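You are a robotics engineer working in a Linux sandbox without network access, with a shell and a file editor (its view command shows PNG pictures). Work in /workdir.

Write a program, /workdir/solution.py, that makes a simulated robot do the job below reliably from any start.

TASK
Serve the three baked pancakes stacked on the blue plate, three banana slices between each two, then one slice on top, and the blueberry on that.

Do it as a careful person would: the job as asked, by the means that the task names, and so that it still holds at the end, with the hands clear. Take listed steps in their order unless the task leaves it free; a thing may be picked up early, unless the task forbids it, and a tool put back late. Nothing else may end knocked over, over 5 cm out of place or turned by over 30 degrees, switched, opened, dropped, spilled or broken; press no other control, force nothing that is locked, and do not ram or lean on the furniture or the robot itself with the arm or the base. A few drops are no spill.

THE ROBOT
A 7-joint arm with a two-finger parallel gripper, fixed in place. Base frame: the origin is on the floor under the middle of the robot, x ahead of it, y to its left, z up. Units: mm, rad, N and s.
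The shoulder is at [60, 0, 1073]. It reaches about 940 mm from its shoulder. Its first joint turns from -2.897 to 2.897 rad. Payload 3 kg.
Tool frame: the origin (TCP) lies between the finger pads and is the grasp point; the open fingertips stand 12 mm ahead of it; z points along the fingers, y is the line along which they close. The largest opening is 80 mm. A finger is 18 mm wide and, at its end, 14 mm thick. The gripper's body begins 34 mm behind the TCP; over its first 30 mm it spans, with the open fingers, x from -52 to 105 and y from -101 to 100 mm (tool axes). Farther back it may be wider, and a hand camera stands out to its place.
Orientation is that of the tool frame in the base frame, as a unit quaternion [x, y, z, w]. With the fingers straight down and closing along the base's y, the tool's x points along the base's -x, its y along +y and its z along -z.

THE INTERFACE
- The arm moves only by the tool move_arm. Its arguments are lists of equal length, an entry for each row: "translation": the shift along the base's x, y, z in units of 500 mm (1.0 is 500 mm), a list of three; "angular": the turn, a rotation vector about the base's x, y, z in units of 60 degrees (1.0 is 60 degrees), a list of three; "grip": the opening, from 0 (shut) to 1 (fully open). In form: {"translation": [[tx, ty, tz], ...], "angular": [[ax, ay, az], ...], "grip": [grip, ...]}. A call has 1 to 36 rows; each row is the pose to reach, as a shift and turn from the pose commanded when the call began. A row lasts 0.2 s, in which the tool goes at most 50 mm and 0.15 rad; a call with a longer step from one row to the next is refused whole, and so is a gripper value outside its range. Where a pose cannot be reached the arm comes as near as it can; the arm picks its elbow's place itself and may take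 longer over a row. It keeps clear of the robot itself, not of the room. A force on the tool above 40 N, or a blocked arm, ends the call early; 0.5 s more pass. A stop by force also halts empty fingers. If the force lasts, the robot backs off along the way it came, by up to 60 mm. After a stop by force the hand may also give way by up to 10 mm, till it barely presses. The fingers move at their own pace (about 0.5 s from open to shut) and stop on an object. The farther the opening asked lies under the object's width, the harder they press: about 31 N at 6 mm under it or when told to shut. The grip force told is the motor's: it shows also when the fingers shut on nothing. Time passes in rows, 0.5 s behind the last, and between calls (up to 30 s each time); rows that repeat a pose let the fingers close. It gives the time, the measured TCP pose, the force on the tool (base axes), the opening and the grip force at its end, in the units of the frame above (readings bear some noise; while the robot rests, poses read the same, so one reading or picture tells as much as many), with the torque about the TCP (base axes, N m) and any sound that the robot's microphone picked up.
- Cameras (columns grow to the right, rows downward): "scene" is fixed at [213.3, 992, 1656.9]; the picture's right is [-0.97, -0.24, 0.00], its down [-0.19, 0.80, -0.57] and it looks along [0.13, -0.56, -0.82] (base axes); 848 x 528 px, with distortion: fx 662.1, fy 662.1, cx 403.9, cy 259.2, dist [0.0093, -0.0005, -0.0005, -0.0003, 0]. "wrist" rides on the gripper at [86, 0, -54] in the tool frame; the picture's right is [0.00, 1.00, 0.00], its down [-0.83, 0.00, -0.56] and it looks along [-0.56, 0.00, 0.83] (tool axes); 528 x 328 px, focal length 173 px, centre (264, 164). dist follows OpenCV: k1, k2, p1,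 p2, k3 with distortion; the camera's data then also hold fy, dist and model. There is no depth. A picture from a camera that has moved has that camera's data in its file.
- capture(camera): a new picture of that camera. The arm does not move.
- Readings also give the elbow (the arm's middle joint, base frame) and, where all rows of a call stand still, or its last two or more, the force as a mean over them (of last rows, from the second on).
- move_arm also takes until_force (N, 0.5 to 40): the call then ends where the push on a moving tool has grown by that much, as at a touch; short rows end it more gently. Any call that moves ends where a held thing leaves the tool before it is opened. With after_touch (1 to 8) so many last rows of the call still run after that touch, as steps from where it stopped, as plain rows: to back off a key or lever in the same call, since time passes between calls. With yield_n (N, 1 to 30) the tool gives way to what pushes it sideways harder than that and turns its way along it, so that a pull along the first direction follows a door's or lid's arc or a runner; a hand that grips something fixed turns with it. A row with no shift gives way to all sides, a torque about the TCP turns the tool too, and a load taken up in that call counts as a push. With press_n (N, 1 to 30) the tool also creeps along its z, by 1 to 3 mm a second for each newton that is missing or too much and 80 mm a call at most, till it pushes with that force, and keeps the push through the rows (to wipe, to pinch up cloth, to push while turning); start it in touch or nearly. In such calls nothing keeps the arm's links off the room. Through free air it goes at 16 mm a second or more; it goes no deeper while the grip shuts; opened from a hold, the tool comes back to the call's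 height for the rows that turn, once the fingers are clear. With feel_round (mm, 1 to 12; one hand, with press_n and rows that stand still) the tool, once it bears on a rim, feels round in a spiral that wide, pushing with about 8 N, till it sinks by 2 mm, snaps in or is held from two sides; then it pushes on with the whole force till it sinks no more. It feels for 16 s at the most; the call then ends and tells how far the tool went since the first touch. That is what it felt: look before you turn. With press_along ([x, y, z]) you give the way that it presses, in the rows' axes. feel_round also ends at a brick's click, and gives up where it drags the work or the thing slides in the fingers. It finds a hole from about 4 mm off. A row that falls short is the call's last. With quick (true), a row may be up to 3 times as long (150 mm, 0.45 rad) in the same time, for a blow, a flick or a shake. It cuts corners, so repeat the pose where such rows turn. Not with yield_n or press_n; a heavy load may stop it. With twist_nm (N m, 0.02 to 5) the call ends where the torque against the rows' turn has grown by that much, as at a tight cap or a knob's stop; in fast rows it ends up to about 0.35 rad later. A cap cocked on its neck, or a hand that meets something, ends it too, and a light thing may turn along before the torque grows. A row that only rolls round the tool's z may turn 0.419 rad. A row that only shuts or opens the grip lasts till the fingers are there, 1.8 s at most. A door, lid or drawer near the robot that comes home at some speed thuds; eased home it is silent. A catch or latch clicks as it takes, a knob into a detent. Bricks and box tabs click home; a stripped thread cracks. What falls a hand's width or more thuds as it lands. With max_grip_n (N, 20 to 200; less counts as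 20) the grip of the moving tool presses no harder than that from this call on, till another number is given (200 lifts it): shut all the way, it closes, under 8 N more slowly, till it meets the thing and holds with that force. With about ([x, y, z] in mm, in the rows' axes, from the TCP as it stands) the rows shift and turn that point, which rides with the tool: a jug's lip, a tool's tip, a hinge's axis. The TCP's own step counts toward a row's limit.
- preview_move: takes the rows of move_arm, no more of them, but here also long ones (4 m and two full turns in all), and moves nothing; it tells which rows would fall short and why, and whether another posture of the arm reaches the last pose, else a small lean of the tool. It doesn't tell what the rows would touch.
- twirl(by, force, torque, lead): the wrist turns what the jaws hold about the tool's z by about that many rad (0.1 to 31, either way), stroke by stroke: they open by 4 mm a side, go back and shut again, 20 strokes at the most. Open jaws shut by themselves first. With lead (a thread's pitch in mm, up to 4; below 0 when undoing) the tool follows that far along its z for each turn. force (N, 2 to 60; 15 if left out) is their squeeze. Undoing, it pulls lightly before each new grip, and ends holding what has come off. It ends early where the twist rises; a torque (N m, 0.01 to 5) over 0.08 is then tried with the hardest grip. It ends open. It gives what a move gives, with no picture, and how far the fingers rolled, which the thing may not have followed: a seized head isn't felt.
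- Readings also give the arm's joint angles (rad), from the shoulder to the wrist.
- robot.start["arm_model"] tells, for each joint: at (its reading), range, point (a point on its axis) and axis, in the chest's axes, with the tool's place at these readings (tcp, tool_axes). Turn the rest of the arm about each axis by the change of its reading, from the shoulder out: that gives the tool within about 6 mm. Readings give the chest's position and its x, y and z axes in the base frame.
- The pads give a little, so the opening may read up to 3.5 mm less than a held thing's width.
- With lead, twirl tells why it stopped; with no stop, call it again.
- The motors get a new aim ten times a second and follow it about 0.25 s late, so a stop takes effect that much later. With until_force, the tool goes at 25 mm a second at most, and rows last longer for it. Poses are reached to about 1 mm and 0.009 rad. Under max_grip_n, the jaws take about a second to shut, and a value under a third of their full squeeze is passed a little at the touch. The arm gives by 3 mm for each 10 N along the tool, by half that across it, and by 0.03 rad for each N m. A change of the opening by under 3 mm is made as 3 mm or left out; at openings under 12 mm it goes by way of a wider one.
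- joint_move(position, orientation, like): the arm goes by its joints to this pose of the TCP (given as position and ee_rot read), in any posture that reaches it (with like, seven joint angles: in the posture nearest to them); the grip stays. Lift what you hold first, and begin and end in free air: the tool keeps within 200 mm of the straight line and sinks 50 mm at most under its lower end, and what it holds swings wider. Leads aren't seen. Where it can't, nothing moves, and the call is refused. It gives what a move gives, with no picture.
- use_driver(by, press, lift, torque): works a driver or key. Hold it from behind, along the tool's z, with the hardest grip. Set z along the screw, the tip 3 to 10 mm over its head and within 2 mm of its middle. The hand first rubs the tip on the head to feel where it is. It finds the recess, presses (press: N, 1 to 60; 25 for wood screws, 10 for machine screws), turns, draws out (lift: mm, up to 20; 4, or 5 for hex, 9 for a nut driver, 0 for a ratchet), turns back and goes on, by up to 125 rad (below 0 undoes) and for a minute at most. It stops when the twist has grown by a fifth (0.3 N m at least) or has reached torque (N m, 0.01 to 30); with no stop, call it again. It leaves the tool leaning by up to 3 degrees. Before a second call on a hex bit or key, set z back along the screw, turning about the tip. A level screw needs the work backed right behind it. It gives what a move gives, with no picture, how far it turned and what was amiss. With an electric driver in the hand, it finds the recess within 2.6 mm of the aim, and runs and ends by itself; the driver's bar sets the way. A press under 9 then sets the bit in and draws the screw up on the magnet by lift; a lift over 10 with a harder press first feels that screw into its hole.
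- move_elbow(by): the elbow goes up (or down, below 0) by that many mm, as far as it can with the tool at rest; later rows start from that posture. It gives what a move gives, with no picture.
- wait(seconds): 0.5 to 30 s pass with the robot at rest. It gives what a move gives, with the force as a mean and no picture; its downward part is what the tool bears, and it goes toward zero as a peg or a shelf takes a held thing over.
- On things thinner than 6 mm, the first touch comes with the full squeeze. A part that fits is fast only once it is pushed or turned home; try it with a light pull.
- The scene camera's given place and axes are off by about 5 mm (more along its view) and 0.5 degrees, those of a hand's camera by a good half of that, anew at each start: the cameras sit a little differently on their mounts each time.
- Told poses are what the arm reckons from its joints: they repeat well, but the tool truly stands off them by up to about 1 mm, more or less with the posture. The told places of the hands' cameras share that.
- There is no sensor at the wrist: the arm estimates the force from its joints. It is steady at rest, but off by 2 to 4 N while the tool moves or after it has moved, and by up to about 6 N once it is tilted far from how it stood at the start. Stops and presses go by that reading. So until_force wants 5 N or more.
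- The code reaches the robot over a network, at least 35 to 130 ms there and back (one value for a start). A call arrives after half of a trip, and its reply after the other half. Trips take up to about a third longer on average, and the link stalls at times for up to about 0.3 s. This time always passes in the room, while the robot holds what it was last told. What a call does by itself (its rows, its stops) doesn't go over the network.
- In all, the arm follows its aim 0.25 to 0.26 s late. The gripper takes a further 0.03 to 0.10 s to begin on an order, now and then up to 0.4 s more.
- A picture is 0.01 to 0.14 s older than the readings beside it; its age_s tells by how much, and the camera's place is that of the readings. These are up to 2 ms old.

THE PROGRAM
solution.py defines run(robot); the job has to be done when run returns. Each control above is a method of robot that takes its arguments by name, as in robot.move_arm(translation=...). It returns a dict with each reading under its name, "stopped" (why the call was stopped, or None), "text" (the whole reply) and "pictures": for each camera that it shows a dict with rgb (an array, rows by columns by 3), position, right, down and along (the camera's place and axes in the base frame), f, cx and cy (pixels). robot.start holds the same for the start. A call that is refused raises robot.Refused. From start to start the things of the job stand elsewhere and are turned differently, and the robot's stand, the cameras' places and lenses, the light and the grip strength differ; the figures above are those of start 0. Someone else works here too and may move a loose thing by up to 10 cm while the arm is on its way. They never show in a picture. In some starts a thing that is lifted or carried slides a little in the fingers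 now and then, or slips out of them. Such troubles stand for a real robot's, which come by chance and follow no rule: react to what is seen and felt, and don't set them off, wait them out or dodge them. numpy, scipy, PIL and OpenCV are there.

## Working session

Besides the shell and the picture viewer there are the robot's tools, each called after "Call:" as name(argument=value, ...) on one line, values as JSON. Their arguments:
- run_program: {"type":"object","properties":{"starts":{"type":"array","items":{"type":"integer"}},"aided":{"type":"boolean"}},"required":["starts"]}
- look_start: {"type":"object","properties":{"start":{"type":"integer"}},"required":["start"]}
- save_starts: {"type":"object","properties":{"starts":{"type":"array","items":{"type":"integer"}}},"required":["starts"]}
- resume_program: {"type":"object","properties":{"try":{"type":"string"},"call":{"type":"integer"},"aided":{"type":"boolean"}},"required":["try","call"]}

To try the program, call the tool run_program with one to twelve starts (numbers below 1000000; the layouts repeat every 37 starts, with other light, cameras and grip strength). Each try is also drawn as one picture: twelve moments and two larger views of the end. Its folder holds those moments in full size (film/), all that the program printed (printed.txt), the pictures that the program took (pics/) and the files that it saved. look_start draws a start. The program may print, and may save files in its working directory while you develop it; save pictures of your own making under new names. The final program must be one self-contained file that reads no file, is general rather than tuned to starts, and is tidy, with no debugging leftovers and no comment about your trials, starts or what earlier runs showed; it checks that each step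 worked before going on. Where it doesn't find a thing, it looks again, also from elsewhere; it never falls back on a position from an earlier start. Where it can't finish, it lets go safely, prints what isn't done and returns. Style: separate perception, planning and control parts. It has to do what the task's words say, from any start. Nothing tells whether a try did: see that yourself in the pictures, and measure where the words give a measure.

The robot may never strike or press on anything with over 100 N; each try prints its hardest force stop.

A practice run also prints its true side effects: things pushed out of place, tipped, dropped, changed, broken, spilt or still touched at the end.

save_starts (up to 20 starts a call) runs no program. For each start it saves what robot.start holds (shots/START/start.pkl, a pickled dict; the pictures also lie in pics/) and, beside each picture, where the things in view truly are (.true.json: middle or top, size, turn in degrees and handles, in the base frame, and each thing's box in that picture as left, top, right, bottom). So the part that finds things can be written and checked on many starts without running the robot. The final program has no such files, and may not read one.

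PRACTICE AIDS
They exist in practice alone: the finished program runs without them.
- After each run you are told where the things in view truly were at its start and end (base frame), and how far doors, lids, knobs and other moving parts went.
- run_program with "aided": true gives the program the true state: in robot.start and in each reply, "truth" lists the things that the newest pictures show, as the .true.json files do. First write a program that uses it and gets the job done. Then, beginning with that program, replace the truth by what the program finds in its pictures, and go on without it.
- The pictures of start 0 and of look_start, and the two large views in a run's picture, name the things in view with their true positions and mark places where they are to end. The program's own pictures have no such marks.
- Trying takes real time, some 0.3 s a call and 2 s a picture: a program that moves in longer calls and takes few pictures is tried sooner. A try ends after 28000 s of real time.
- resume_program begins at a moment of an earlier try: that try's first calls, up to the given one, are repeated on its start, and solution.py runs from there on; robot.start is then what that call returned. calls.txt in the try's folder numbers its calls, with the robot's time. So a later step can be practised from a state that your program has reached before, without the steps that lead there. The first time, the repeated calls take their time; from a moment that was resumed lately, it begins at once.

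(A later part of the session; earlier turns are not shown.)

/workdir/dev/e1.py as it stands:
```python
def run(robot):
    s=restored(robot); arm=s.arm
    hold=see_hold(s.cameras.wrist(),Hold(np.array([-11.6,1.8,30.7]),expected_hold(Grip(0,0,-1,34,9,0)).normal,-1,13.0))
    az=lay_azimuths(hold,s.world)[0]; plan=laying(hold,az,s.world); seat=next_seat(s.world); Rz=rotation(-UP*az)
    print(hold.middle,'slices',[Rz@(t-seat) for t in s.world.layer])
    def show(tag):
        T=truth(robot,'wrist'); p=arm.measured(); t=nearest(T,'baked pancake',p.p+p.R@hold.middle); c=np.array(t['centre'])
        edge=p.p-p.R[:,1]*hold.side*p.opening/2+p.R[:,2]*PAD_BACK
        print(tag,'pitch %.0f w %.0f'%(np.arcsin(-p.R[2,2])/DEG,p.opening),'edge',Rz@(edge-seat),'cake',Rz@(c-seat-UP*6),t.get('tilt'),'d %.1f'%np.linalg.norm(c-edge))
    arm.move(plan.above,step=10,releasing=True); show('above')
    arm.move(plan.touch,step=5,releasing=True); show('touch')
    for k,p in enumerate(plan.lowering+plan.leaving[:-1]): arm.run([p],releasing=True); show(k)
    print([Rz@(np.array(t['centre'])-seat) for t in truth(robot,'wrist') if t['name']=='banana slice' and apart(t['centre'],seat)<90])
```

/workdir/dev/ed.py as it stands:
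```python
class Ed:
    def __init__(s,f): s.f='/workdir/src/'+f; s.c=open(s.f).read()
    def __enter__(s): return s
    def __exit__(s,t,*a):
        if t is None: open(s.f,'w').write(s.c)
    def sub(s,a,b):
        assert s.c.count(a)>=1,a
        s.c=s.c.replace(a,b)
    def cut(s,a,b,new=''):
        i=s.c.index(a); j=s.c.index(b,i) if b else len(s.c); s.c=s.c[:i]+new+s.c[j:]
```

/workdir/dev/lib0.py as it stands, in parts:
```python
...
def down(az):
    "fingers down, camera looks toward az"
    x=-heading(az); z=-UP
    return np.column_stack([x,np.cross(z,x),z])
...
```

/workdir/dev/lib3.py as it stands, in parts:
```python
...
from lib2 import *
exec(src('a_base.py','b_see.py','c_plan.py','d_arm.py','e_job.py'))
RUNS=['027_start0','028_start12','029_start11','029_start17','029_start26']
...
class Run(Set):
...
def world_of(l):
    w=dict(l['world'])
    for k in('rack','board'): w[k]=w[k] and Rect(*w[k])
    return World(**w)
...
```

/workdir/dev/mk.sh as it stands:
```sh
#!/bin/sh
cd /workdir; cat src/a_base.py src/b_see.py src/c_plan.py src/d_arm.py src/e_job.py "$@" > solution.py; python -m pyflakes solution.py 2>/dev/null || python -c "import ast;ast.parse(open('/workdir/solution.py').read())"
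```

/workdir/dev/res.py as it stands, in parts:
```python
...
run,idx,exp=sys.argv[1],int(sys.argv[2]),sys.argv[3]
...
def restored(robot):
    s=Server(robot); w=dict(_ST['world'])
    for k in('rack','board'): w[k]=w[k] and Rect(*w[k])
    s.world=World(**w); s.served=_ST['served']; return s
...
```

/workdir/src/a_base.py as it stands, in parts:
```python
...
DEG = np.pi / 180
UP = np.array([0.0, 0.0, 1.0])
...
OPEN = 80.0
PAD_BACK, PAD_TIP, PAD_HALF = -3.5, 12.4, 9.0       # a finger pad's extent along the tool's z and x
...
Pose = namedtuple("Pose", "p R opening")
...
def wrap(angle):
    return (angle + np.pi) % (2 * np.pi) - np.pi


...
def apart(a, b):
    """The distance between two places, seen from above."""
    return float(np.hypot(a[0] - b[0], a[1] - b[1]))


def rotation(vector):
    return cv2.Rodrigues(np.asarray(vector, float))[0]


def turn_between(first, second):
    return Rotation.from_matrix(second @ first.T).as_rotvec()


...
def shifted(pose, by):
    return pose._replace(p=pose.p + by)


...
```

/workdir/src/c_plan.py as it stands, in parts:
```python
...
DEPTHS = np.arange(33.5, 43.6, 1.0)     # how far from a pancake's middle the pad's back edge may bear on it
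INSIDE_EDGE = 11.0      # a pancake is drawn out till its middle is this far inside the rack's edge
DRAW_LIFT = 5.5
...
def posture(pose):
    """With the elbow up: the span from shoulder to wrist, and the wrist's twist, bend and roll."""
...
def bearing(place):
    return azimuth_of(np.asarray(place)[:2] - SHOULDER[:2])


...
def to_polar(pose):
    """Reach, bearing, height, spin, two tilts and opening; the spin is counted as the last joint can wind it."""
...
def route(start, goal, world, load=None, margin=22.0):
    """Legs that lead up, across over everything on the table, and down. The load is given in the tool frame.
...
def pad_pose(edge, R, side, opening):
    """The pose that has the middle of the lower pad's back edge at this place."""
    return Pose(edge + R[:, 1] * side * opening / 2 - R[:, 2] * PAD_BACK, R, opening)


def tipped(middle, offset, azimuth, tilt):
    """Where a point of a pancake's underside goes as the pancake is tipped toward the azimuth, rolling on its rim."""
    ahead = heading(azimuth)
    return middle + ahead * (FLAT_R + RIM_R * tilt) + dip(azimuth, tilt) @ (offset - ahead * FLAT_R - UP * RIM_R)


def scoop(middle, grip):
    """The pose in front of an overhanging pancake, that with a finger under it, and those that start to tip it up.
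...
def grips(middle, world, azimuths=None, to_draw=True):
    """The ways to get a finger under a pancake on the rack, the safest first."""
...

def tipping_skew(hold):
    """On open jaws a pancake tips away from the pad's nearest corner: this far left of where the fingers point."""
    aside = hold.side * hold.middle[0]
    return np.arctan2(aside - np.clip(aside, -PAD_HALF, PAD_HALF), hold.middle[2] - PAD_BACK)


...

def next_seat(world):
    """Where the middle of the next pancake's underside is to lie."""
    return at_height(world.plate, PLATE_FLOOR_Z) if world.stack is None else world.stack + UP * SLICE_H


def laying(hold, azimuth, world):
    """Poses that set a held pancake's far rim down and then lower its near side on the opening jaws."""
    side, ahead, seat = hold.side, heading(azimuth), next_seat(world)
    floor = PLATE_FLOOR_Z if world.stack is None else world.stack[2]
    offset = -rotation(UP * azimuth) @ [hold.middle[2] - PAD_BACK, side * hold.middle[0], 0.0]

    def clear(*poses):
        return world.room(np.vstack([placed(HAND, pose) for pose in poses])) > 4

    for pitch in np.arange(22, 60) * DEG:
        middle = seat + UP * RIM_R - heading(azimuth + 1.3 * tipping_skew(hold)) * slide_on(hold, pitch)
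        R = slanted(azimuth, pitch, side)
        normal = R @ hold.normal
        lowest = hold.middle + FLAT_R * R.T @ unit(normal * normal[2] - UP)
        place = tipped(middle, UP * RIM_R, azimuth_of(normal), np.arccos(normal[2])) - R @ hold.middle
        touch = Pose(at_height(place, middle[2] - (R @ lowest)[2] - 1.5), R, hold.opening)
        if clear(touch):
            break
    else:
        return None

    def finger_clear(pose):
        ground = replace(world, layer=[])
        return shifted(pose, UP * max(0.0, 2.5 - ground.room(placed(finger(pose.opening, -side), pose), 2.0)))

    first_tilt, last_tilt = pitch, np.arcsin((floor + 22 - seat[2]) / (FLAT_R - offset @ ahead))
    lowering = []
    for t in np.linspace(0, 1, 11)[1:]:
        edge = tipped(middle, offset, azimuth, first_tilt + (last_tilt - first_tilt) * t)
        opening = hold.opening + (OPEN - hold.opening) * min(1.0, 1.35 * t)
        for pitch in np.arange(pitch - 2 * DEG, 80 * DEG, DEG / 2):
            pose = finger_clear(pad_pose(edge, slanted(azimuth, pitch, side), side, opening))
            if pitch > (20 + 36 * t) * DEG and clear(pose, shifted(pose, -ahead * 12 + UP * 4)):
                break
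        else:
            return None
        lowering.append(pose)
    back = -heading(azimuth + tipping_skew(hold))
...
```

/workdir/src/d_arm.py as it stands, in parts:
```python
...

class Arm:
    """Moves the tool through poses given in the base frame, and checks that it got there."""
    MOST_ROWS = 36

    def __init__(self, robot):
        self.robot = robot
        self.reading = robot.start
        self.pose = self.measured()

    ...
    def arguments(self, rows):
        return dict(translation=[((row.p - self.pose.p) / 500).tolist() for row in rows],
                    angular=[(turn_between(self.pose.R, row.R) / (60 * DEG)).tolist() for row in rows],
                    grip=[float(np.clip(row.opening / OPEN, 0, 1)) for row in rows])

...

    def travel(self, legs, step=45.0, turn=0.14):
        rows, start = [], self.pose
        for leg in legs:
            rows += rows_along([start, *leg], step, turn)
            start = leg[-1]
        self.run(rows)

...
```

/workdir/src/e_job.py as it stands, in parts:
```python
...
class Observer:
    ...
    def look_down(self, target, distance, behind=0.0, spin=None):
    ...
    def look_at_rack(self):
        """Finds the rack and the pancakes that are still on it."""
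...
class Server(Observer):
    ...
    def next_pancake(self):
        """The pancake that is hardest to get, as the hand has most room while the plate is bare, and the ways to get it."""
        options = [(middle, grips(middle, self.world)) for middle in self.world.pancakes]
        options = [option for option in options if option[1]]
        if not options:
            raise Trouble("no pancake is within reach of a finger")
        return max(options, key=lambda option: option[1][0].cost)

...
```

```bash
cd /workdir
python - <<'E'
import sys; sys.path.insert(0,'dev')
from ed import Ed
with Ed('c_plan.py') as e:
    e.sub("INSIDE_EDGE = 11.0 ","LAY_DEPTH = 42.0        # from this depth, a pancake slides off the finger as it is let down\nINSIDE_EDGE = 11.0 ")
    e.cut("def tipping_skew(hold):","def next_seat",'''def on_pad(hold, least_depth=0.0):
    """Where a held pancake's middle is, ahead and to the left of the pad's back edge, once that bears no deeper than this."""
    aside = hold.side * hold.middle[0]
    beside = max(0.0, abs(aside) - PAD_HALF)
    return np.array([max(hold.middle[2] - PAD_BACK, np.sqrt(max(0.0, least_depth ** 2 - beside ** 2))), aside, 0.0])


def tipping_skew(hold):
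    """On open jaws a pancake tips away from the pad's nearest corner: this far left of where the fingers point."""
    ahead, aside, _ = on_pad(hold, LAY_DEPTH)
    return np.arctan2(aside - np.clip(aside, -PAD_HALF, PAD_HALF), ahead)


def slide_on(hold, pitch):
    """How far a pancake slides ahead, off the finger, while it is let down."""
    return 7.3 + 11 * pitch - 0.7 * (on_pad(hold, LAY_DEPTH)[0] - LAY_DEPTH)


''')
    e.sub('''    """Poses that set a held pancake's far rim down and then lower its near side on the opening jaws."""''',
'''    """Poses that set a held pancake's far rim down and then lower its near side on the opening jaws.

    While the pancake is still steep, the finger draws back to near its rim; later it would drag the pancake along.
    """''')
    e.sub('''    offset = -rotation(UP * azimuth) @ [hold.middle[2] - PAD_BACK, side * hold.middle[0], 0.0]
''','''    held, offset = (-rotation(UP * azimuth) @ on_pad(hold, depth) for depth in (0.0, LAY_DEPTH))
''')
    e.sub("np.arange(22, 60) * DEG:\n        middle","np.arange(33, 60) * DEG:\n        middle")
    e.sub('''    lowering = []
''','''    lowering = [pad_pose(tipped(middle, held + (offset - held) * t, azimuth, pitch), R, side, hold.opening + 5)
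                for t in np.linspace(0, 1, 4)]
''')
    e.sub("opening = hold.opening + (OPEN - hold.opening) * min(1.0, 1.35 * t)","opening = min(OPEN, hold.opening + 5 + 85 * t)")
E
python dev/res.py 030_start42 44 dev/e1.py
```

```text
(no output)
```

Call:
resume_program(try="030_start42", call=120, aided=true)

```text
start 42: the program ran to its end; ended at 198 s after 42 calls; force stops 0; side effects: none; picture: runs/032_start42/film.png
truly, at the start (base frame, mm): baked pancake middle [69.0, 670.0, 821.0], turned -31.0 degrees; baked pancake middle [161.0, 614.0, 821.0], turned 39.0 degrees; baked pancake middle [232.0, 716.0, 821.0], turned 109.0 degrees; banana slice middle [558.0, 414.0, 779.0], turned -64.0 degrees; banana slice middle [587.0, 354.0, 779.0], turned -33.0 degrees; banana slice middle [616.0, 295.0, 779.0], turned -2.0 degrees; banana slice middle [621.0, 444.0, 779.0], turned 29.0 degrees; banana slice middle [650.0, 385.0, 779.0], turned 60.0 degrees; banana slice middle [679.0, 326.0, 779.0], turned 91.0 degrees; banana slice middle [725.0, 386.0, 779.0], turned 122.0 degrees; blueberry middle [695.0, 447.0, 778.0], turned -64.0 degrees; blue plate middle [329.0, 527.0, 770.0], turned -145.0 degrees; fruit board middle [650.0, 385.0, 766.0], turned -64.0 degrees
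truly, at the end (base frame, mm): baked pancake middle [69.0, 670.0, 821.0], turned -31.0 degrees; baked pancake middle [332.0, 525.0, 799.0], turned 3.0 degrees; baked pancake middle [333.0, 525.0, 772.0], turned 126.0 degrees; banana slice middle [365.0, 527.0, 786.0], turned -44.0 degrees; banana slice middle [321.0, 496.0, 786.0], turned -80.0 degrees; banana slice middle [616.0, 295.0, 779.0], turned -2.0 degrees; banana slice middle [318.0, 553.0, 786.0], turned 55.0 degrees; banana slice middle [650.0, 385.0, 779.0], turned 60.0 degrees; banana slice middle [679.0, 326.0, 779.0], turned 91.0 degrees; banana slice middle [725.0, 386.0, 779.0], turned 122.0 degrees; blueberry middle [695.0, 447.0, 778.0], turned -64.0 degrees; blue plate middle [329.0, 527.0, 770.0], turned -145.0 degrees; pancake rack middle [153.0, 705.0, 787.0], turned -31.0 degrees; fruit board middle [650.0, 385.0, 766.0], turned -64.0 degrees
[-11.2   2.5  32.1] slices [array([-12.9, -28.8,   0. ]), array([-14.5,  28.3,   0. ]), array([31.8,  0.2,  0. ])]
above pitch 35 w 13 edge [-30.4 -12.2  67.1] cake [-0.6 -1.7 45. ] 39 d 35.4
touch pitch 35 w 13 edge [-30.4 -11.6  51.1] cake [-0.6 -1.7 29. ] 39 d 35.3
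0 pitch 35 w 18 edge [-34.9 -12.3  47.8] cake [-2.6 -2.6 26. ] 36 d 37.3
1 pitch 35 w 18 edge [-36.6 -12.2  48.7] cake [-2.6 -1.6 26. ] 36 d 39.4
2 pitch 35 w 18 edge [-38.  -12.5  49.5] cake [-2.6 -1.6 26. ] 36 d 41.0
3 pitch 35 w 18 edge [-39.6 -12.3  51. ] cake [-3.6 -0.6 26. ] 37 d 42.4
4 pitch 33 w 26 edge [-42.3 -12.8  47.3] cake [-4.6 -1.6 24. ] 33 d 43.0
5 pitch 34 w 35 edge [-45.2 -12.4  42.6] cake [-6.6 -1.5 22. ] 30 d 42.7
6 pitch 35 w 43 edge [-46.7 -11.7  39. ] cake [-6.6 -1.5 20. ] 27 d 43.4
7 pitch 35 w 52 edge [-49.  -12.7  33.9] cake [-7.6 -1.5 17. ] 23 d 44.2
8 pitch 38 w 60 edge [-50.  -12.2  30. ] cake [-6.6 -1.5 15. ] 20 d 45.6
9 pitch 42 w 69 edge [-52.4 -11.9  25.3] cake [-5.6 -1.5 12. ] 16 d 48.5
10 pitch 45 w 78 edge [-54.  -11.7  20.8] cake [-3.6 -1.6  8. ] 10 d 51.9
11 pitch 49 w 78 edge [-53.1 -11.7  16.7] cake [-2.6 -0.6  5. ] 7 d 52.1
12 pitch 53 w 78 edge [-54.8 -11.7  12.5] cake [-1.6 -0.6  3. ] 3 d 54.5
13 pitch 56 w 78 edge [-53.9 -11.9   7.8] cake [-1.6 -0.6 -0. ] 0 d 53.6
14 pitch 56 w 80 edge [-60.3 -13.    7.9] cake [-1.6 -0.6 -0. ] 0 d 60.0
15 pitch 56 w 80 edge [-65.8 -12.6  10.4] cake [-1.6 -0.6 -0. ] 0 d 65.4
16 pitch 56 w 80 edge [-70.6 -12.4  11.6] cake [-1.6 -0.6 -0. ] 0 d 70.2
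17 pitch 56 w 80 edge [-75.9 -13.3  14.1] cake [-1.6 -0.6 -0. ] 0 d 75.8
[array([31.5,  0.5, -7. ]), array([-13.3, -29.3,  -7. ]), array([-14.8,  27.7,  -7. ])]
```

```bash
cd /workdir && cat > dev/t1.py <<'E'
from lib3 import *
S=Run('030_start9')
for l,d in S.D[:14]:
    p=Pose(*l['pose']); 
    print('%5.0f'%l['t'],l['tag'][:40].ljust(40),np.round(l['q'],2).tolist(),'spin %.0f'%((to_polar(p)[3]-bearing(p.p))/DEG),'posture',np.round(posture(p),2).tolist())
E
cd dev && python t1.py
```

```text
    0 wide_views/roughly/rough_plate/survey    [0.54, -0.38, 1.09, 2.26, 0.38, 1.09, 1.42] spin 82 posture [447.99, 0.0, 1.03, 2.49]
    0 wide_views/roughly/survey/_survey2       [0.54, -0.38, 1.09, 2.26, 0.38, 1.09, 1.42] spin 82 posture [447.99, 0.0, 1.03, 2.49]
    6 look_down/survey/_survey2/work           [0.0, 1.02, 0.65, 1.2, -0.1, 1.32, 1.07] spin 117 posture [673.62, 0.44, 1.37, 1.6]
   12 look_down/survey/_survey2/work           [0.44, 0.94, 0.69, 1.35, -1.0, 1.45, -0.7] spin 252 posture [643.87, 0.5, 1.23, -0.11]
   14 look_down/survey/_survey2/work           [0.23, 0.72, 0.78, 1.84, -1.21, 1.12, -0.93] spin 282 posture [547.49, 0.75, 0.81, -0.34]
   15 look_down/survey/_survey2/work           [0.21, 0.66, 0.82, 1.85, -1.16, 1.14, -0.97] spin 282 posture [546.23, 0.72, 0.85, -0.38]
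   18 look_down/look_at_plate/look_at_stack/lo [0.67, 0.99, 0.78, 1.43, -1.13, 1.43, -0.68] spin 256 posture [629.01, 0.55, 1.12, -0.12]
   18 wide_views/roughly/look_at_rack/serve_pa [0.67, 0.99, 0.78, 1.43, -1.13, 1.43, -0.68] spin 256 posture [629.01, 0.55, 1.12, -0.12]
   22 look_down/look_at_rack/serve_pancake/wor [0.75, 0.96, 0.96, 1.41, -1.38, 1.07, -1.67] spin 317 posture [630.66, 0.61, 0.69, -1.13]
   41 expect/reach_under/serve_pancake/work    [0.47, 1.34, 1.03, 1.22, -0.51, 0.36, 0.8] spin 128 posture [679.32, 1.17, 0.57, 0.77]
   43 expect/reach_under/serve_pancake/work    [0.51, 1.45, 1.01, 1.15, -0.5, 0.32, 0.72] spin 128 posture [688.73, 1.23, 0.55, 0.7]
   45 expect/reach_under/serve_pancake/work    [0.68, 1.54, 1.02, 0.85, -0.46, 0.43, 0.68] spin 126 posture [711.54, 1.06, 0.58, 0.91]
   47 expect/reach_under/serve_pancake/work    [0.61, 1.5, 1.01, 0.98, -0.46, 0.38, 0.7] spin 127 posture [703.58, 1.13, 0.56, 0.83]
   55 take_pancake/_take2/serve_pancake/work   [0.62, 1.45, 1.02, 1.0, -0.51, 0.4, 0.78] spin 126 posture [701.41, 1.09, 0.56, 0.89]
```

```bash
cd /workdir && sed -n 1,30p runs/030_start9/calls.txt | tr '\n' ';'; cat > dev/e2.py <<'E'
def run(robot):
    s=restored(robot); arm=s.arm
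    s.look_at_rack(); middle,ways=s.next_pancake()
    G=[]
    for g in ways:
        if all(g.azimuth!=h.azimuth for h in G): G.append(g)
    def pv(poses):
        picks=np.unique(np.linspace(0,len(poses)-1,36).round().astype(int))
        r=robot.preview_move(**arm.arguments([poses[k] for k in picks])); return str(r.get('would fall short','ok'))[-150:-45] or 'ok'
    def test(tag):
        print(tag,np.round(arm.reading['joint angles'],2).tolist(),arm.reading['elbow'])
        for g in G[:8]:
            f,u,l=scoop(middle,g)
            print('  D%.0f p%.0f'%(wrap(g.azimuth-bearing(middle))/DEG,g.pitch/DEG),np.round(posture(f),2).tolist(),pv(sum(route(arm.pose,shifted(f,UP*60),s.world),[])+[f,u,l[-1]]))
    test('direct')
    arm.reading=robot.move_elbow(by=300); test('elbow up')
    f=scoop(middle,G[0]).front
    s.look_down(middle,200,30,to_polar(f)[3]-bearing(middle)); test('near spin')
    arm.reading=robot.move_elbow(by=300); test('elbow up')
E
python dev/res.py 030_start9 8 dev/e2.py
```

```text
1 0.1 s capture;2 0.2 s capture;3 0.5 s preview_move;4 5.7 s move_arm;5 5.8 s capture;6 5.9 s preview_move;7 11.9 s move_arm;8 12.1 s capture;9 12.2 s preview_move;10 13.9 s move_arm;11 14.0 s capture;12 14.5 s preview_move;13 15.3 s move_arm;14 15.4 s capture;15 15.7 s preview_move;16 17.8 s move_arm;17 17.9 s capture;18 18.1 s capture;19 18.3 s preview_move;20 22.2 s move_arm;21 22.3 s capture;22 31.6 s preview_move;23 31.8 s preview_move;24 31.9 s preview_move;25 32.1 s preview_move;26 32.2 s preview_move;27 32.3 s preview_move;28 40.2 s move_arm;29 41.1 s move_arm;30 41.2 s capture;
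```

Call:
resume_program(try="030_start9", call=20, aided=true)

```text
start 9: the program ran to its end; ended at 39 s after 32 calls; force stops 0; side effects: none; picture: runs/033_start9/film.png
truly, at the start (base frame, mm): baked pancake middle [218.0, 835.0, 821.0], turned -50.0 degrees; baked pancake middle [288.0, 752.0, 821.0], turned 20.0 degrees; baked pancake middle [388.0, 827.0, 821.0], turned 90.0 degrees; banana slice middle [500.0, 428.0, 779.0], turned -65.0 degrees; banana slice middle [528.0, 368.0, 779.0], turned -34.0 degrees; banana slice middle [555.0, 308.0, 779.0], turned -3.0 degrees; banana slice middle [564.0, 457.0, 779.0], turned 28.0 degrees; banana slice middle [591.0, 397.0, 779.0], turned 59.0 degrees; banana slice middle [619.0, 337.0, 779.0], turned 90.0 degrees; banana slice middle [667.0, 395.0, 779.0], turned 121.0 degrees; blueberry middle [639.0, 457.0, 778.0], turned -65.0 degrees; blue plate middle [406.0, 582.0, 770.0], turned -47.0 degrees
truly, at the end (base frame, mm): baked pancake middle [218.0, 835.0, 821.0], turned -50.0 degrees; baked pancake middle [288.0, 752.0, 821.0], turned 20.0 degrees; baked pancake middle [388.0, 827.0, 821.0], turned 90.0 degrees; banana slice middle [500.0, 428.0, 779.0], turned -65.0 degrees; banana slice middle [528.0, 368.0, 779.0], turned -34.0 degrees; banana slice middle [555.0, 308.0, 779.0], turned -3.0 degrees; banana slice middle [564.0, 457.0, 779.0], turned 28.0 degrees; banana slice middle [591.0, 397.0, 779.0], turned 59.0 degrees; banana slice middle [619.0, 337.0, 779.0], turned 90.0 degrees; banana slice middle [667.0, 395.0, 779.0], turned 121.0 degrees; blueberry middle [639.0, 457.0, 778.0], turned -65.0 degrees; blue plate middle [406.0, 582.0, 770.0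], turned -47.0 degrees; pancake rack middle [310.0, 841.0, 787.0], turned -50.0 degrees
ow 19: joint 7 at its end (1 is at the shoulder); short by 5.0 mm and 1.361 rad; anot
  D30 p39 [686.93, 1.25, 0.47, 0.75] 1, 22, 23, 24, 25 (row 19: joint 7 at its end (1 is at the shoulder); short by 5.0 mm and 1.309 rad; anot
  D25 p39 [688.65, 1.22, 0.38, 0.85] 1, 22, 23, 24, 25 (row 18: joint 7 at its end (1 is at the shoulder); short by 4.0 mm and 1.431 rad; anot
  D20 p39 [696.53, 1.05, 0.32, 1.1] 1, 22, 23, 24, 25 (row 18: joint 7 at its end (1 is at the shoulder); short by 4.0 mm and 1.379 rad; anot
  D15 p41 [708.36, 0.63, 0.33, 1.58] 1, 22, 23, 24, 25 (row 18: joint 7 at its end (1 is at the shoulder); short by 4.0 mm and 1.309 rad; anot
near spin [1.16, 0.95, 0.24, 1.1, -0.76, 0.86, -1.93] [164.0, 286.2, 1192.0]
  D40 p39 [693.66, 1.19, 0.65, 0.68] row 20, 21, 22, 23, 24, 25 (row 20: the arm is stretched; short by 24.0 mm and 5.201 rad; anot
  D35 p39 [689.04, 1.23, 0.56, 0.7] 1, 22, 23, 24, 25 (row 19: joint 7 at its end (1 is at the shoulder); short by 5.0 mm and 1.344 rad; anot
  D30 p39 [686.93, 1.25, 0.47, 0.75] 1, 22, 23, 24, 25 (row 19: joint 7 at its end (1 is at the shoulder); short by 5.0 mm and 1.274 rad; anot
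  D25 p39 [688.65, 1.22, 0.38, 0.85] 1, 22, 23, 24, 25 (row 19: joint 7 at its end (1 is at the shoulder); short by 5.0 mm and 1.204 rad; anot
  D20 p39 [696.53, 1.05, 0.32, 1.1] 1, 22, 23, 24, 25 (row 18: joint 7 at its end (1 is at the shoulder); short by 4.0 mm and 1.361 rad; anot
  D15 p41 [708.36, 0.63, 0.33, 1.58] 1, 22, 23, 24, 25 (row 18: joint 7 at its end (1 is at the shoulder); short by 4.0 mm and 1.309 rad; anot
elbow up [1.16, 0.95, 0.24, 1.1, -0.76, 0.85, -1.92] [164.0, 286.2, 1192.0]
  D40 p39 [693.66, 1.19, 0.65, 0.68] row 20, 21, 22, 23, 24, 25 (row 20: the arm is stretched; short by 24.0 mm and 5.201 rad; anot
  D35 p39 [689.04, 1.23, 0.56, 0.7] 1, 22, 23, 24, 25 (row 19: joint 7 at its end (1 is at the shoulder); short by 5.0 mm and 1.344 rad; anot
  D30 p39 [686.93, 1.25, 0.47, 0.75] 1, 22, 23, 24, 25 (row 19: joint 7 at its end (1 is at the shoulder); short by 5.0 mm and 1.274 rad; anot
  D25 p39 [688.65, 1.22, 0.38, 0.85] 1, 22, 23, 24, 25 (row 19: joint 7 at its end (1 is at the shoulder); short by 5.0 mm and 1.204 rad; anot
  D20 p39 [696.53, 1.05, 0.32, 1.1] 1, 22, 23, 24, 25 (row 18: joint 7 at its end (1 is at the shoulder); short by 4.0 mm and 1.361 rad; anot
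  D15 p41 [708.36, 0.63, 0.33, 1.58] 1, 22, 23, 24, 25 (row 18: joint 7 at its end (1 is at the shoulder); short by 4.0 mm and 1.309 rad; anot
```

```bash
cd /workdir && cat runs/033_start9/printed.txt | cut -c1-120 | head -18; cat > dev/t2.py <<'E'
from lib3 import *
S=Run('030_start9'); l,d=S.D[8]; w=world_of(S.D[9][0]); p=Pose(*l['pose'])
m=min(w.pancakes,key=lambda m:apart(m,[388,827])); g=grips(m,w)[0]; f=scoop(m,g).front
print(w.rack, wrap(g.azimuth-bearing(m))/DEG)
for q in sum(route(p,shifted(f,UP*60),w),[])[::2]: print(q.p,(to_polar(q)[3]-bearing(q.p))//DEG,np.round(to_polar(q)[4:6],2).tolist(),np.round(posture(q),2).tolist())
E
cd dev; python t2.py
```

```text
direct [0.75, 0.96, 0.97, 1.41, -1.37, 1.08, -1.66] [223.0, 245.1, 1214.9]
  D40 p39 [693.66, 1.19, 0.65, 0.68] 1, 22, 23, 24, 25 (row 19: joint 7 at its end (1 is at the shoulder); short by 5.0 
  D35 p39 [689.04, 1.23, 0.56, 0.7] 1, 22, 23, 24, 25 (row 19: joint 7 at its end (1 is at the shoulder); short by 5.0 m
  D30 p39 [686.93, 1.25, 0.47, 0.75] 1, 22, 23, 24, 25 (row 19: joint 7 at its end (1 is at the shoulder); short by 5.0 
  D25 p39 [688.65, 1.22, 0.38, 0.85] 1, 22, 23, 24, 25 (row 18: joint 7 at its end (1 is at the shoulder); short by 4.0 
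  D20 p39 [696.53, 1.05, 0.32, 1.1] 1, 22, 23, 24, 25 (row 18: joint 7 at its end (1 is at the shoulder); short by 4.0 m
  D15 p41 [708.36, 0.63, 0.33, 1.58] 1, 22, 23, 24, 25 (row 18: joint 7 at its end (1 is at the shoulder); short by 4.0 
elbow up [1.19, 0.72, 0.26, 1.45, -0.81, 0.76, -1.82] [137.9, 256.8, 1259.0]
  D40 p39 [693.66, 1.19, 0.65, 0.68] 1, 22, 23, 24, 25 (row 19: joint 7 at its end (1 is at the shoulder); short by 5.0 
  D35 p39 [689.04, 1.23, 0.56, 0.7] 1, 22, 23, 24, 25 (row 19: joint 7 at its end (1 is at the shoulder); short by 5.0 m
  D30 p39 [686.93, 1.25, 0.47, 0.75] 1, 22, 23, 24, 25 (row 19: joint 7 at its end (1 is at the shoulder); short by 5.0 
  D25 p39 [688.65, 1.22, 0.38, 0.85] 1, 22, 23, 24, 25 (row 18: joint 7 at its end (1 is at the shoulder); short by 4.0 
  D20 p39 [696.53, 1.05, 0.32, 1.1] 1, 22, 23, 24, 25 (row 18: joint 7 at its end (1 is at the shoulder); short by 4.0 m
  D15 p41 [708.36, 0.63, 0.33, 1.58] 1, 22, 23, 24, 25 (row 18: joint 7 at its end (1 is at the shoulder); short by 4.0 
near spin [1.16, 0.95, 0.24, 1.1, -0.76, 0.86, -1.93] [164.0, 286.2, 1192.0]
  D40 p39 [693.66, 1.19, 0.65, 0.68] row 20, 21, 22, 23, 24, 25 (row 20: the arm is stretched; short by 24.0 mm and 5.20
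  D35 p39 [689.04, 1.23, 0.56, 0.7] 1, 22, 23, 24, 25 (row 19: joint 7 at its end (1 is at the shoulder); short by 5.0 m
  D30 p39 [686.93, 1.25, 0.47, 0.75] 1, 22, 23, 24, 25 (row 19: joint 7 at its end (1 is at the shoulder); short by 5.0 
Rect(xy=array([312.2, 844.2]), yaw=np.float64(2.272418686096617), half=array([88., 97.])) 35.00000000000001
[232.8 760.  951.1] 316.0 [-0.0, -0.53] [630.66, 0.61, 0.69, -1.13]
[249.9 763.1 946.1] 297.0 [-0.0, -0.25] [680.0, 0.26, 1.06, -1.11]
[260.3 740.5 941.2] 278.0 [-0.0, -0.11] [680.0, 0.12, 1.15, -0.87]
[274.1 731.9 936.2] 259.0 [-0.0, -0.04] [680.0, 0.05, 1.17, -0.58]
[289.1 727.8 931.2] 241.0 [-0.0, -0.01] [680.0, 0.01, 1.16, -0.27]
[304.  723.6 926.2] 222.0 [-0.01, -0.0] [680.0, 0.0, 1.15, 0.05]
[318.6 718.3 921.3] 203.0 [-0.02, -0.0] [680.0, 0.02, 1.15, 0.36]
[333.7 714.1 916.3] 184.0 [-0.07, -0.0] [680.0, 0.08, 1.14, 0.66]
[352.1 718.  911.3] 165.0 [-0.19, -0.0] [680.0, 0.21, 1.08, 0.91]
[379.6 742.1 906.4] 146.0 [-0.43, -0.0] [680.07, 0.47, 0.91, 1.05]
[414.2 778.4 901.4] 127.0 [-0.89, 0.0] [679.41, 1.17, 0.57, 0.76]
```

```bash
cd /workdir && python - <<'E'
import sys; sys.path.insert(0,'dev')
from ed import Ed
with Ed('c_plan.py') as e:
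    e.sub("return 7.3 + 11 * pitch","return 4.5 + 14 * pitch")
with Ed('d_arm.py') as e:
    e.sub('''class Arm:''','''def turns_to(rows, start):
    """The rotation vectors from the start to each row, running on past half a turn."""
    turns = [np.zeros(3)]
    for row in rows:
        short = turn_between(start.R, row.R)
        long = short * (1 - 2 * np.pi / max(np.linalg.norm(short), 1e-9))
        turns.append(min((short, long), key=lambda turn: np.linalg.norm(turn - turns[-1])))
    return turns[1:]


class Arm:''')
    e.sub("angular=[(turn_between(self.pose.R, row.R) / (60 * DEG)).tolist() for row in rows]","angular=[(turn / (60 * DEG)).tolist() for turn in turns_to(rows, self.pose)]")
    e.sub('''    def travel(self, legs, step=45.0, turn=0.14):
''','''    def travel(self, legs, step=45.0, turn=0.14):
        """Goes along the legs, slowing down between them, and comes to rest."""
''')
    e.sub('''            start = leg[-1]
        self.run(rows)''','''            start = leg[-1]
        self.run(rows + [start] * 2)''')
E
sh dev/mk.sh dev/spy.py
```

```text
(no output)
```

Call:
run_program(starts=[39,40,41,42,43,44,45,46], aided=true)

```text
start 39: the program ran to its end; ended at 329 s after 246 calls; force stops 0; side effects: none; picture: runs/034_start39/film.png
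truly, at the start (base frame, mm): baked pancake middle [100.0, 699.0, 821.0], turned -43.0 degrees; baked pancake middle [179.0, 625.0, 821.0], turned 27.0 degrees; baked pancake middle [269.0, 711.0, 821.0], turned 97.0 degrees; banana slice middle [460.0, 353.0, 779.0], turned -40.0 degrees; banana slice middle [511.0, 310.0, 779.0], turned -9.0 degrees; banana slice middle [561.0, 268.0, 779.0], turned 22.0 degrees; banana slice middle [506.0, 407.0, 779.0], turned 53.0 degrees; banana slice middle [556.0, 364.0, 779.0], turned 84.0 degrees; banana slice middle [606.0, 321.0, 779.0], turned 115.0 degrees; banana slice middle [625.0, 394.0, 779.0], turned 146.0 degrees; blueberry middle [573.0, 438.0, 778.0], turned -40.0 degrees; blue plate middle [387.0, 576.0, 770.0], turned -52.0 degrees; fruit board middle [556.0, 364.0, 766.0], turned -40.0 degrees
truly, at the end (base frame, mm): baked pancake middle [379.0, 579.0, 826.0], turned -121.0 degrees; baked pancake middle [381.0, 579.0, 799.0], turned 2.0 degrees; baked pancake middle [384.0, 581.0, 772.0], turned 104.0 degrees; banana slice middle [366.0, 607.0, 786.0], turned 56.0 degrees; banana slice middle [382.0, 581.0, 840.0], turned 175.0 degrees; banana slice middle [384.0, 612.0, 813.0], turned 173.0 degrees; blueberry middle [382.0, 581.0, 854.0], turned -20.0 degrees; blue plate middle [387.0, 576.0, 770.0], turned -52.0 degrees; pancake rack middle [190.0, 717.0, 787.0], turned -42.0 degrees; fruit board middle [556.0, 364.0, 766.0], turned -40.0 degrees
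Done: three pancakes, three slices between each two, and a slice and the berry on top.

start 40: the program ran to its end; ended at 104 s after 252 calls; force stops 0; side effects: none; picture: runs/034_start40/film.png
truly, at the start (base frame, mm): baked pancake middle [118.0, 555.0, 821.0], turned -64.0 degrees; baked pancake middle [164.0, 458.0, 821.0], turned 6.0 degrees; baked pancake middle [280.0, 504.0, 821.0], turned 76.0 degrees; banana slice middle [600.0, 247.0, 779.0], turned -47.0 degrees; banana slice middle [645.0, 199.0, 779.0], turned -16.0 degrees; banana slice middle [690.0, 151.0, 779.0], turned 15.0 degrees; banana slice middle [652.0, 295.0, 779.0], turned 46.0 degrees; banana slice middle [697.0, 247.0, 779.0], turned 77.0 degrees; banana slice middle [742.0, 199.0, 779.0], turned 108.0 degrees; banana slice middle [769.0, 269.0, 779.0], turned 139.0 degrees; blueberry middle [722.0, 319.0, 778.0], turned -47.0 degrees; blue plate middle [455.0, 356.0, 770.0], turned -129.0 degrees; fruit board middle [697.0, 247.0, 766.0], turned -47.0 degrees
truly, at the end (base frame, mm): baked pancake middle [118.0, 555.0, 821.0], turned -64.0 degrees; baked pancake middle [164.0, 458.0, 821.0], turned 6.0 degrees; baked pancake middle [280.0, 504.0, 821.0], turned 76.0 degrees; banana slice middle [600.0, 247.0, 779.0], turned -47.0 degrees; banana slice middle [645.0, 199.0, 779.0], turned -16.0 degrees; banana slice middle [690.0, 151.0, 779.0], turned 15.0 degrees; banana slice middle [652.0, 295.0, 779.0], turned 46.0 degrees; banana slice middle [697.0, 247.0, 779.0], turned 77.0 degrees; banana slice middle [742.0, 199.0, 779.0], turned 108.0 degrees; banana slice middle [769.0, 269.0, 779.0], turned 139.0 degrees; blueberry middle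 [722.0, 319.0, 778.0], turned -47.0 degrees; blue plate middle [455.0, 356.0, 770.0], turned -129.0 degrees; pancake rack middle [208.0, 538.0, 787.0], turned -64.0 degrees; fruit board middle [697.0, 247.0, 766.0], turned -47.0 degrees
At 20 s: the plate was not found. Looking again.
At 26 s: the plate was not found. Looking again.
At 32 s: the plate was not found. Looking again.
At 39 s: the plate was not found. Looking again.
At 45 s: the plate was not found. Looking again.
At 52 s: the plate was not found. Looking again.
At 58 s: the plate was not found. Looking again.
At 64 s: the plate was not found. Looking again.
At 71 s: the plate was not found. Looking again.
At 77 s: the plate was not found. Looking again.
At 83 s: the plate was not found. Looking again.
At 90 s: the plate was not found. Looking again.
At 96 s: the plate was not found. Looking again.
At 102 s: the plate was not found. Looking again.
Not done: 0 of 3 pancakes are on the plate, with 0 slices on the top one and no berry on them.

start 41: the program ran to its end; ended at 257 s after 213 calls; force stops 0; side effects: none; picture: runs/034_start41/film.png
truly, at the start (base frame, mm): baked pancake middle [155.0, 781.0, 821.0], turned -46.0 degrees; baked pancake middle [230.0, 704.0, 821.0], turned 24.0 degrees; baked pancake middle [325.0, 784.0, 821.0], turned 94.0 degrees; banana slice middle [510.0, 335.0, 779.0], turned -55.0 degrees; banana slice middle [548.0, 281.0, 779.0], turned -24.0 degrees; banana slice middle [586.0, 227.0, 779.0], turned 7.0 degrees; banana slice middle [568.0, 375.0, 779.0], turned 38.0 degrees; banana slice middle [606.0, 321.0, 779.0], turned 69.0 degrees; banana slice middle [644.0, 267.0, 779.0], turned 100.0 degrees; banana slice middle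 [680.0, 334.0, 779.0], turned 131.0 degrees; blueberry middle [641.0, 389.0, 778.0], turned -55.0 degrees; blue plate middle [434.0, 563.0, 770.0], turned -48.0 degrees; fruit board middle [606.0, 321.0, 766.0], turned -55.0 degrees
truly, at the end (base frame, mm): baked pancake middle [155.0, 781.0, 821.0], turned -46.0 degrees; baked pancake middle [230.0, 704.0, 821.0], turned 24.0 degrees; baked pancake middle [428.0, 570.0, 772.0], turned 115.0 degrees; banana slice middle [510.0, 335.0, 779.0], turned -55.0 degrees; banana slice middle [548.0, 281.0, 779.0], turned -24.0 degrees; banana slice middle [586.0, 227.0, 779.0], turned 7.0 degrees; banana slice middle [453.0, 552.0, 786.0], turned 57.0 degrees; banana slice middle [606.0, 321.0, 779.0], turned 69.0 degrees; banana slice middle [644.0, 267.0, 779.0], turned 100.0 degrees; banana slice middle [680.0, 334.0, 779.0], turned 131.0 degrees; blueberry middle [641.0, 389.0, 778.0], turned -55.0 degrees; blue plate middle [434.0, 563.0, 770.0], turned -48.0 degrees; fruit board middle [606.0, 321.0, 766.0], turned -55.0 degrees
At 107 s: the slice is not where it was expected. Looking again.
At 118 s: the slice is not where it was expected. Looking again.
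At 130 s: the slice is not where it was expected. Looking again.
At 141 s: the slice is not where it was expected. Looking again.
At 153 s: the slice is not where it was expected. Looking again.
At 164 s: the slice is not where it was expected. Looking again.
At 176 s: the slice is not where it was expected. Looking again.
At 188 s: the slice is not where it was expected. Looking again.
At 199 s: the slice is not where it was expected. Looking again.
At 210 s: the slice is not where it was expected. Looking again.
At 222 s: the slice is not where it was expected. Looking again.
At 233 s: the slice is not where it was expected. Looking again.
At 244 s: the slice is not where it was expected. Looking again.
At 255 s: the slice is not where it was expected. Looking again.
Not done: 1 of 3 pancakes are on the plate, with 1 slices on the top one and no berry on them.

start 42: the program ran to its end; ended at 406 s after 275 calls; force stops 0; side effects: none; picture: runs/034_start42/film.png
truly, at the start (base frame, mm): baked pancake middle [69.0, 670.0, 821.0], turned -31.0 degrees; baked pancake middle [161.0, 614.0, 821.0], turned 39.0 degrees; baked pancake middle [232.0, 716.0, 821.0], turned 109.0 degrees; banana slice middle [558.0, 414.0, 779.0], turned -64.0 degrees; banana slice middle [587.0, 354.0, 779.0], turned -33.0 degrees; banana slice middle [616.0, 295.0, 779.0], turned -2.0 degrees; banana slice middle [621.0, 444.0, 779.0], turned 29.0 degrees; banana slice middle [650.0, 385.0, 779.0], turned 60.0 degrees; banana slice middle [679.0, 326.0, 779.0], turned 91.0 degrees; banana slice middle [725.0, 386.0, 779.0], turned 122.0 degrees; blueberry middle [695.0, 447.0, 778.0], turned -64.0 degrees; blue plate middle [329.0, 527.0, 770.0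], turned -145.0 degrees; fruit board middle [650.0, 385.0, 766.0], turned -64.0 degrees
truly, at the end (base frame, mm): baked pancake middle [323.0, 522.0, 826.0], turned -108.0 degrees; baked pancake middle [324.0, 525.0, 772.0], turned -2.0 degrees; baked pancake middle [329.0, 522.0, 799.0], turned 115.0 degrees; banana slice middle [350.0, 543.0, 786.0], turned -4.0 degrees; banana slice middle [330.0, 553.0, 813.0], turned 34.0 degrees; banana slice middle [357.0, 506.0, 813.0], turned 87.0 degrees; banana slice middle [323.0, 521.0, 840.0], turned 156.0 degrees; blueberry middle [324.0, 520.0, 854.0], turned -35.0 degrees; blue plate middle [329.0, 527.0, 770.0], turned -145.0 degrees; pancake rack middle [153.0, 705.0, 787.0], turned -31.0 degrees; fruit board middle [650.0, 385.0, 766.0], turned -64.0 degrees
At 60 s: the finger doesn't get far enough under the pancake. Looking again.
Done: three pancakes, three slices between each two, and a slice and the berry on top.

start 43: the program ran to its end; ended at 321 s after 244 calls; force stops 0; side effects: none; picture: runs/034_start43/film.png
truly, at the start (base frame, mm): baked pancake middle [-1.0, 663.0, 821.0], turned -31.0 degrees; baked pancake middle [92.0, 607.0, 821.0], turned 39.0 degrees; baked pancake middle [163.0, 709.0, 821.0], turned 109.0 degrees; banana slice middle [382.0, 321.0, 779.0], turned -46.0 degrees; banana slice middle [427.0, 273.0, 779.0], turned -15.0 degrees; banana slice middle [473.0, 225.0, 779.0], turned 16.0 degrees; banana slice middle [432.0, 369.0, 779.0], turned 47.0 degrees; banana slice middle [478.0, 321.0, 779.0], turned 78.0 degrees; banana slice middle [523.0, 274.0, 779.0], turned 109.0 degrees; banana slice middle [550.0, 344.0, 779.0],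 turned 140.0 degrees; blueberry middle [503.0, 394.0, 778.0], turned -46.0 degrees; blue plate middle [335.0, 580.0, 770.0], turned -53.0 degrees; fruit board middle [478.0, 321.0, 766.0], turned -46.0 degrees
truly, at the end (base frame, mm): baked pancake middle [325.0, 583.0, 826.0], turned -96.0 degrees; baked pancake middle [330.0, 583.0, 799.0], turned -33.0 degrees; baked pancake middle [334.0, 582.0, 772.0], turned 125.0 degrees; banana slice middle [336.0, 614.0, 786.0], turned 50.0 degrees; banana slice middle [324.0, 616.0, 813.0], turned 105.0 degrees; banana slice middle [327.0, 584.0, 840.0], turned 142.0 degrees; blueberry middle [327.0, 585.0, 854.0], turned -24.0 degrees; blue plate middle [335.0, 580.0, 770.0], turned -53.0 degrees; pancake rack middle [84.0, 698.0, 787.0], turned -31.0 degrees; fruit board middle [478.0, 321.0, 766.0], turned -46.0 degrees
Done: three pancakes, three slices between each two, and a slice and the berry on top.

start 44: the program ran to its end; ended at 363 s after 264 calls; force stops 0; side effects: none; picture: runs/034_start44/film.png
truly, at the start (base frame, mm): baked pancake middle [167.0, 749.0, 821.0], turned -37.0 degrees; baked pancake middle [253.0, 684.0, 821.0], turned 33.0 degrees; baked pancake middle [334.0, 778.0, 821.0], turned 103.0 degrees; banana slice middle [583.0, 409.0, 779.0], turned -58.0 degrees; banana slice middle [618.0, 353.0, 779.0], turned -27.0 degrees; banana slice middle [653.0, 297.0, 779.0], turned 4.0 degrees; banana slice middle [642.0, 446.0, 779.0], turned 35.0 degrees; banana slice middle [677.0, 390.0, 779.0], turned 66.0 degrees; banana slice middle [712.0, 334.0, 779.0], turned 97.0 degrees; banana slice middle [752.0, 398.0, 779.0], turned 128.0 degrees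; blueberry middle [716.0, 456.0, 778.0], turned -58.0 degrees; blue plate middle [422.0, 537.0, 770.0], turned -54.0 degrees
truly, at the end (base frame, mm): baked pancake middle [411.0, 538.0, 826.0], turned -104.0 degrees; baked pancake middle [416.0, 538.0, 799.0], turned -50.0 degrees; baked pancake middle [422.0, 535.0, 772.0], turned 119.0 degrees; banana slice middle [446.0, 512.0, 786.0], turned -43.0 degrees; banana slice middle [446.0, 525.0, 813.0], turned 85.0 degrees; banana slice middle [411.0, 538.0, 840.0], turned 141.0 degrees; blueberry middle [411.0, 538.0, 854.0], turned -52.0 degrees; blue plate middle [422.0, 537.0, 770.0], turned -54.0 degrees; pancake rack middle [254.0, 776.0, 787.0], turned -37.0 degrees; fruit board middle [677.0, 390.0, 766.0], turned -58.0 degrees
At 318 s: the slice is not in the jaws. Looking again.
Done: three pancakes, three slices between each two, and a slice and the berry on top.

start 45: the program ran to its end; ended at 436 s after 374 calls; force stops 0; side effects: none; picture: runs/034_start45/film.png
truly, at the start (base frame, mm): baked pancake middle [189.0, 687.0, 821.0], turned -50.0 degrees; baked pancake middle [258.0, 605.0, 821.0], turned 20.0 degrees; baked pancake middle [358.0, 679.0, 821.0], turned 90.0 degrees; banana slice middle [638.0, 440.0, 779.0], turned -60.0 degrees; banana slice middle [671.0, 383.0, 779.0], turned -29.0 degrees; banana slice middle [704.0, 326.0, 779.0], turned 2.0 degrees; banana slice middle [698.0, 476.0, 779.0], turned 33.0 degrees; banana slice middle [731.0, 419.0, 779.0], turned 64.0 degrees; banana slice middle [765.0, 362.0, 779.0], turned 95.0 degrees; banana slice middle [807.0, 425.0, 779.0], turned 126.0 degrees; blueberry middle [772.0, 483.0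, 778.0], turned -60.0 degrees; blue plate middle [488.0, 566.0, 770.0], turned -50.0 degrees
truly, at the end (base frame, mm): baked pancake middle [189.0, 687.0, 821.0], turned -50.0 degrees; baked pancake middle [258.0, 605.0, 821.0], turned 20.0 degrees; baked pancake middle [488.0, 566.0, 772.0], turned 85.0 degrees; banana slice middle [522.0, 564.0, 786.0], turned -47.0 degrees; banana slice middle [671.0, 383.0, 779.0], turned -28.0 degrees; banana slice middle [704.0, 326.0, 779.0], turned 2.0 degrees; banana slice middle [698.0, 479.0, 779.0], turned 33.0 degrees; banana slice middle [731.0, 419.0, 779.0], turned 64.0 degrees; banana slice middle [765.0, 362.0, 779.0], turned 95.0 degrees; banana slice middle [807.0, 425.0, 779.0], turned 126.0 degrees; blueberry middle [772.0, 483.0, 778.0], turned -60.0 degrees; blue plate middle [488.0, 566.0, 770.0], turned -50.0 degrees; fruit board middle [731.0, 419.0, 766.0], turned -60.0 degrees
At 96 s: the plate is not where it was expected. Looking again.
At 136 s: the plate is not where it was expected. Looking again.
At 160 s: the plate is not where it was expected. Looking again.
At 185 s: the plate is not where it was expected. Looking again.
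At 209 s: the plate is not where it was expected. Looking again.
At 234 s: the plate is not where it was expected. Looking again.
At 258 s: the plate is not where it was expected. Looking again.
At 282 s: the plate is not where it was expected. Looking again.
At 306 s: the plate is not where it was expected. Looking again.
At 330 s: the plate is not where it was expected. Looking again.
At 356 s: the plate is not where it was expected. Looking again.
At 380 s: the plate is not where it was expected. Looking again.
At 405 s: the plate is not where it was expected. Looking again.
At 428 s: the plate is not where it was expected. Looking again.
Not done: 1 of 3 pancakes are on the plate, with 1 slices on the top one and no berry on them.

start 46: the program ran to its end; ended at 496 s after 355 calls; force stops 0; side effects: none; picture: runs/034_start46/film.png
truly, at the start (base frame, mm): baked pancake middle [219.0, 835.0, 821.0], turned -50.0 degrees; baked pancake middle [288.0, 752.0, 821.0], turned 20.0 degrees; baked pancake middle [388.0, 826.0, 821.0], turned 90.0 degrees; banana slice middle [500.0, 428.0, 779.0], turned -65.0 degrees; banana slice middle [528.0, 368.0, 779.0], turned -34.0 degrees; banana slice middle [555.0, 308.0, 779.0], turned -3.0 degrees; banana slice middle [564.0, 457.0, 779.0], turned 28.0 degrees; banana slice middle [592.0, 397.0, 779.0], turned 59.0 degrees; banana slice middle [619.0, 337.0, 779.0], turned 90.0 degrees; banana slice middle [667.0, 395.0, 779.0], turned 121.0 degrees; blueberry middle [639.0, 457.0, 778.0], turned -65.0 degrees; blue plate middle [406.0, 582.0, 770.0], turned -47.0 degrees; fruit board middle [592.0, 397.0, 766.0], turned -65.0 degrees
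truly, at the end (base frame, mm): baked pancake middle [402.0, 579.0, 826.0], turned -108.0 degrees; baked pancake middle [404.0, 579.0, 799.0], turned -49.0 degrees; baked pancake middle [405.0, 581.0, 772.0], turned 121.0 degrees; banana slice middle [435.0, 568.0, 786.0], turned -53.0 degrees; banana slice middle [433.0, 566.0, 813.0], turned 79.0 degrees; banana slice middle [402.0, 578.0, 840.0], turned 115.0 degrees; blueberry middle [403.0, 577.0, 854.0], turned -44.0 degrees; blue plate middle [406.0, 582.0, 770.0], turned -47.0 degrees; pancake rack middle [310.0, 841.0, 787.0], turned -50.0 degrees; fruit board middle [592.0, 397.0, 766.0], turned -65.0 degrees
At 165 s: the pancake is not where it was expected. Looking again.
At 204 s: the finger doesn't get far enough under the pancake. Looking again.
At 243 s: the finger doesn't get far enough under the pancake. Looking again.
At 269 s: stopped in row 6: the arm was blocked; the commanded pose is now the measured one. Looking again.
At 294 s: stopped in row 5: the arm was blocked; the commanded pose is now the measured one. Looking again.
Done: three pancakes, three slices between each two, and a slice and the berry on top.
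```

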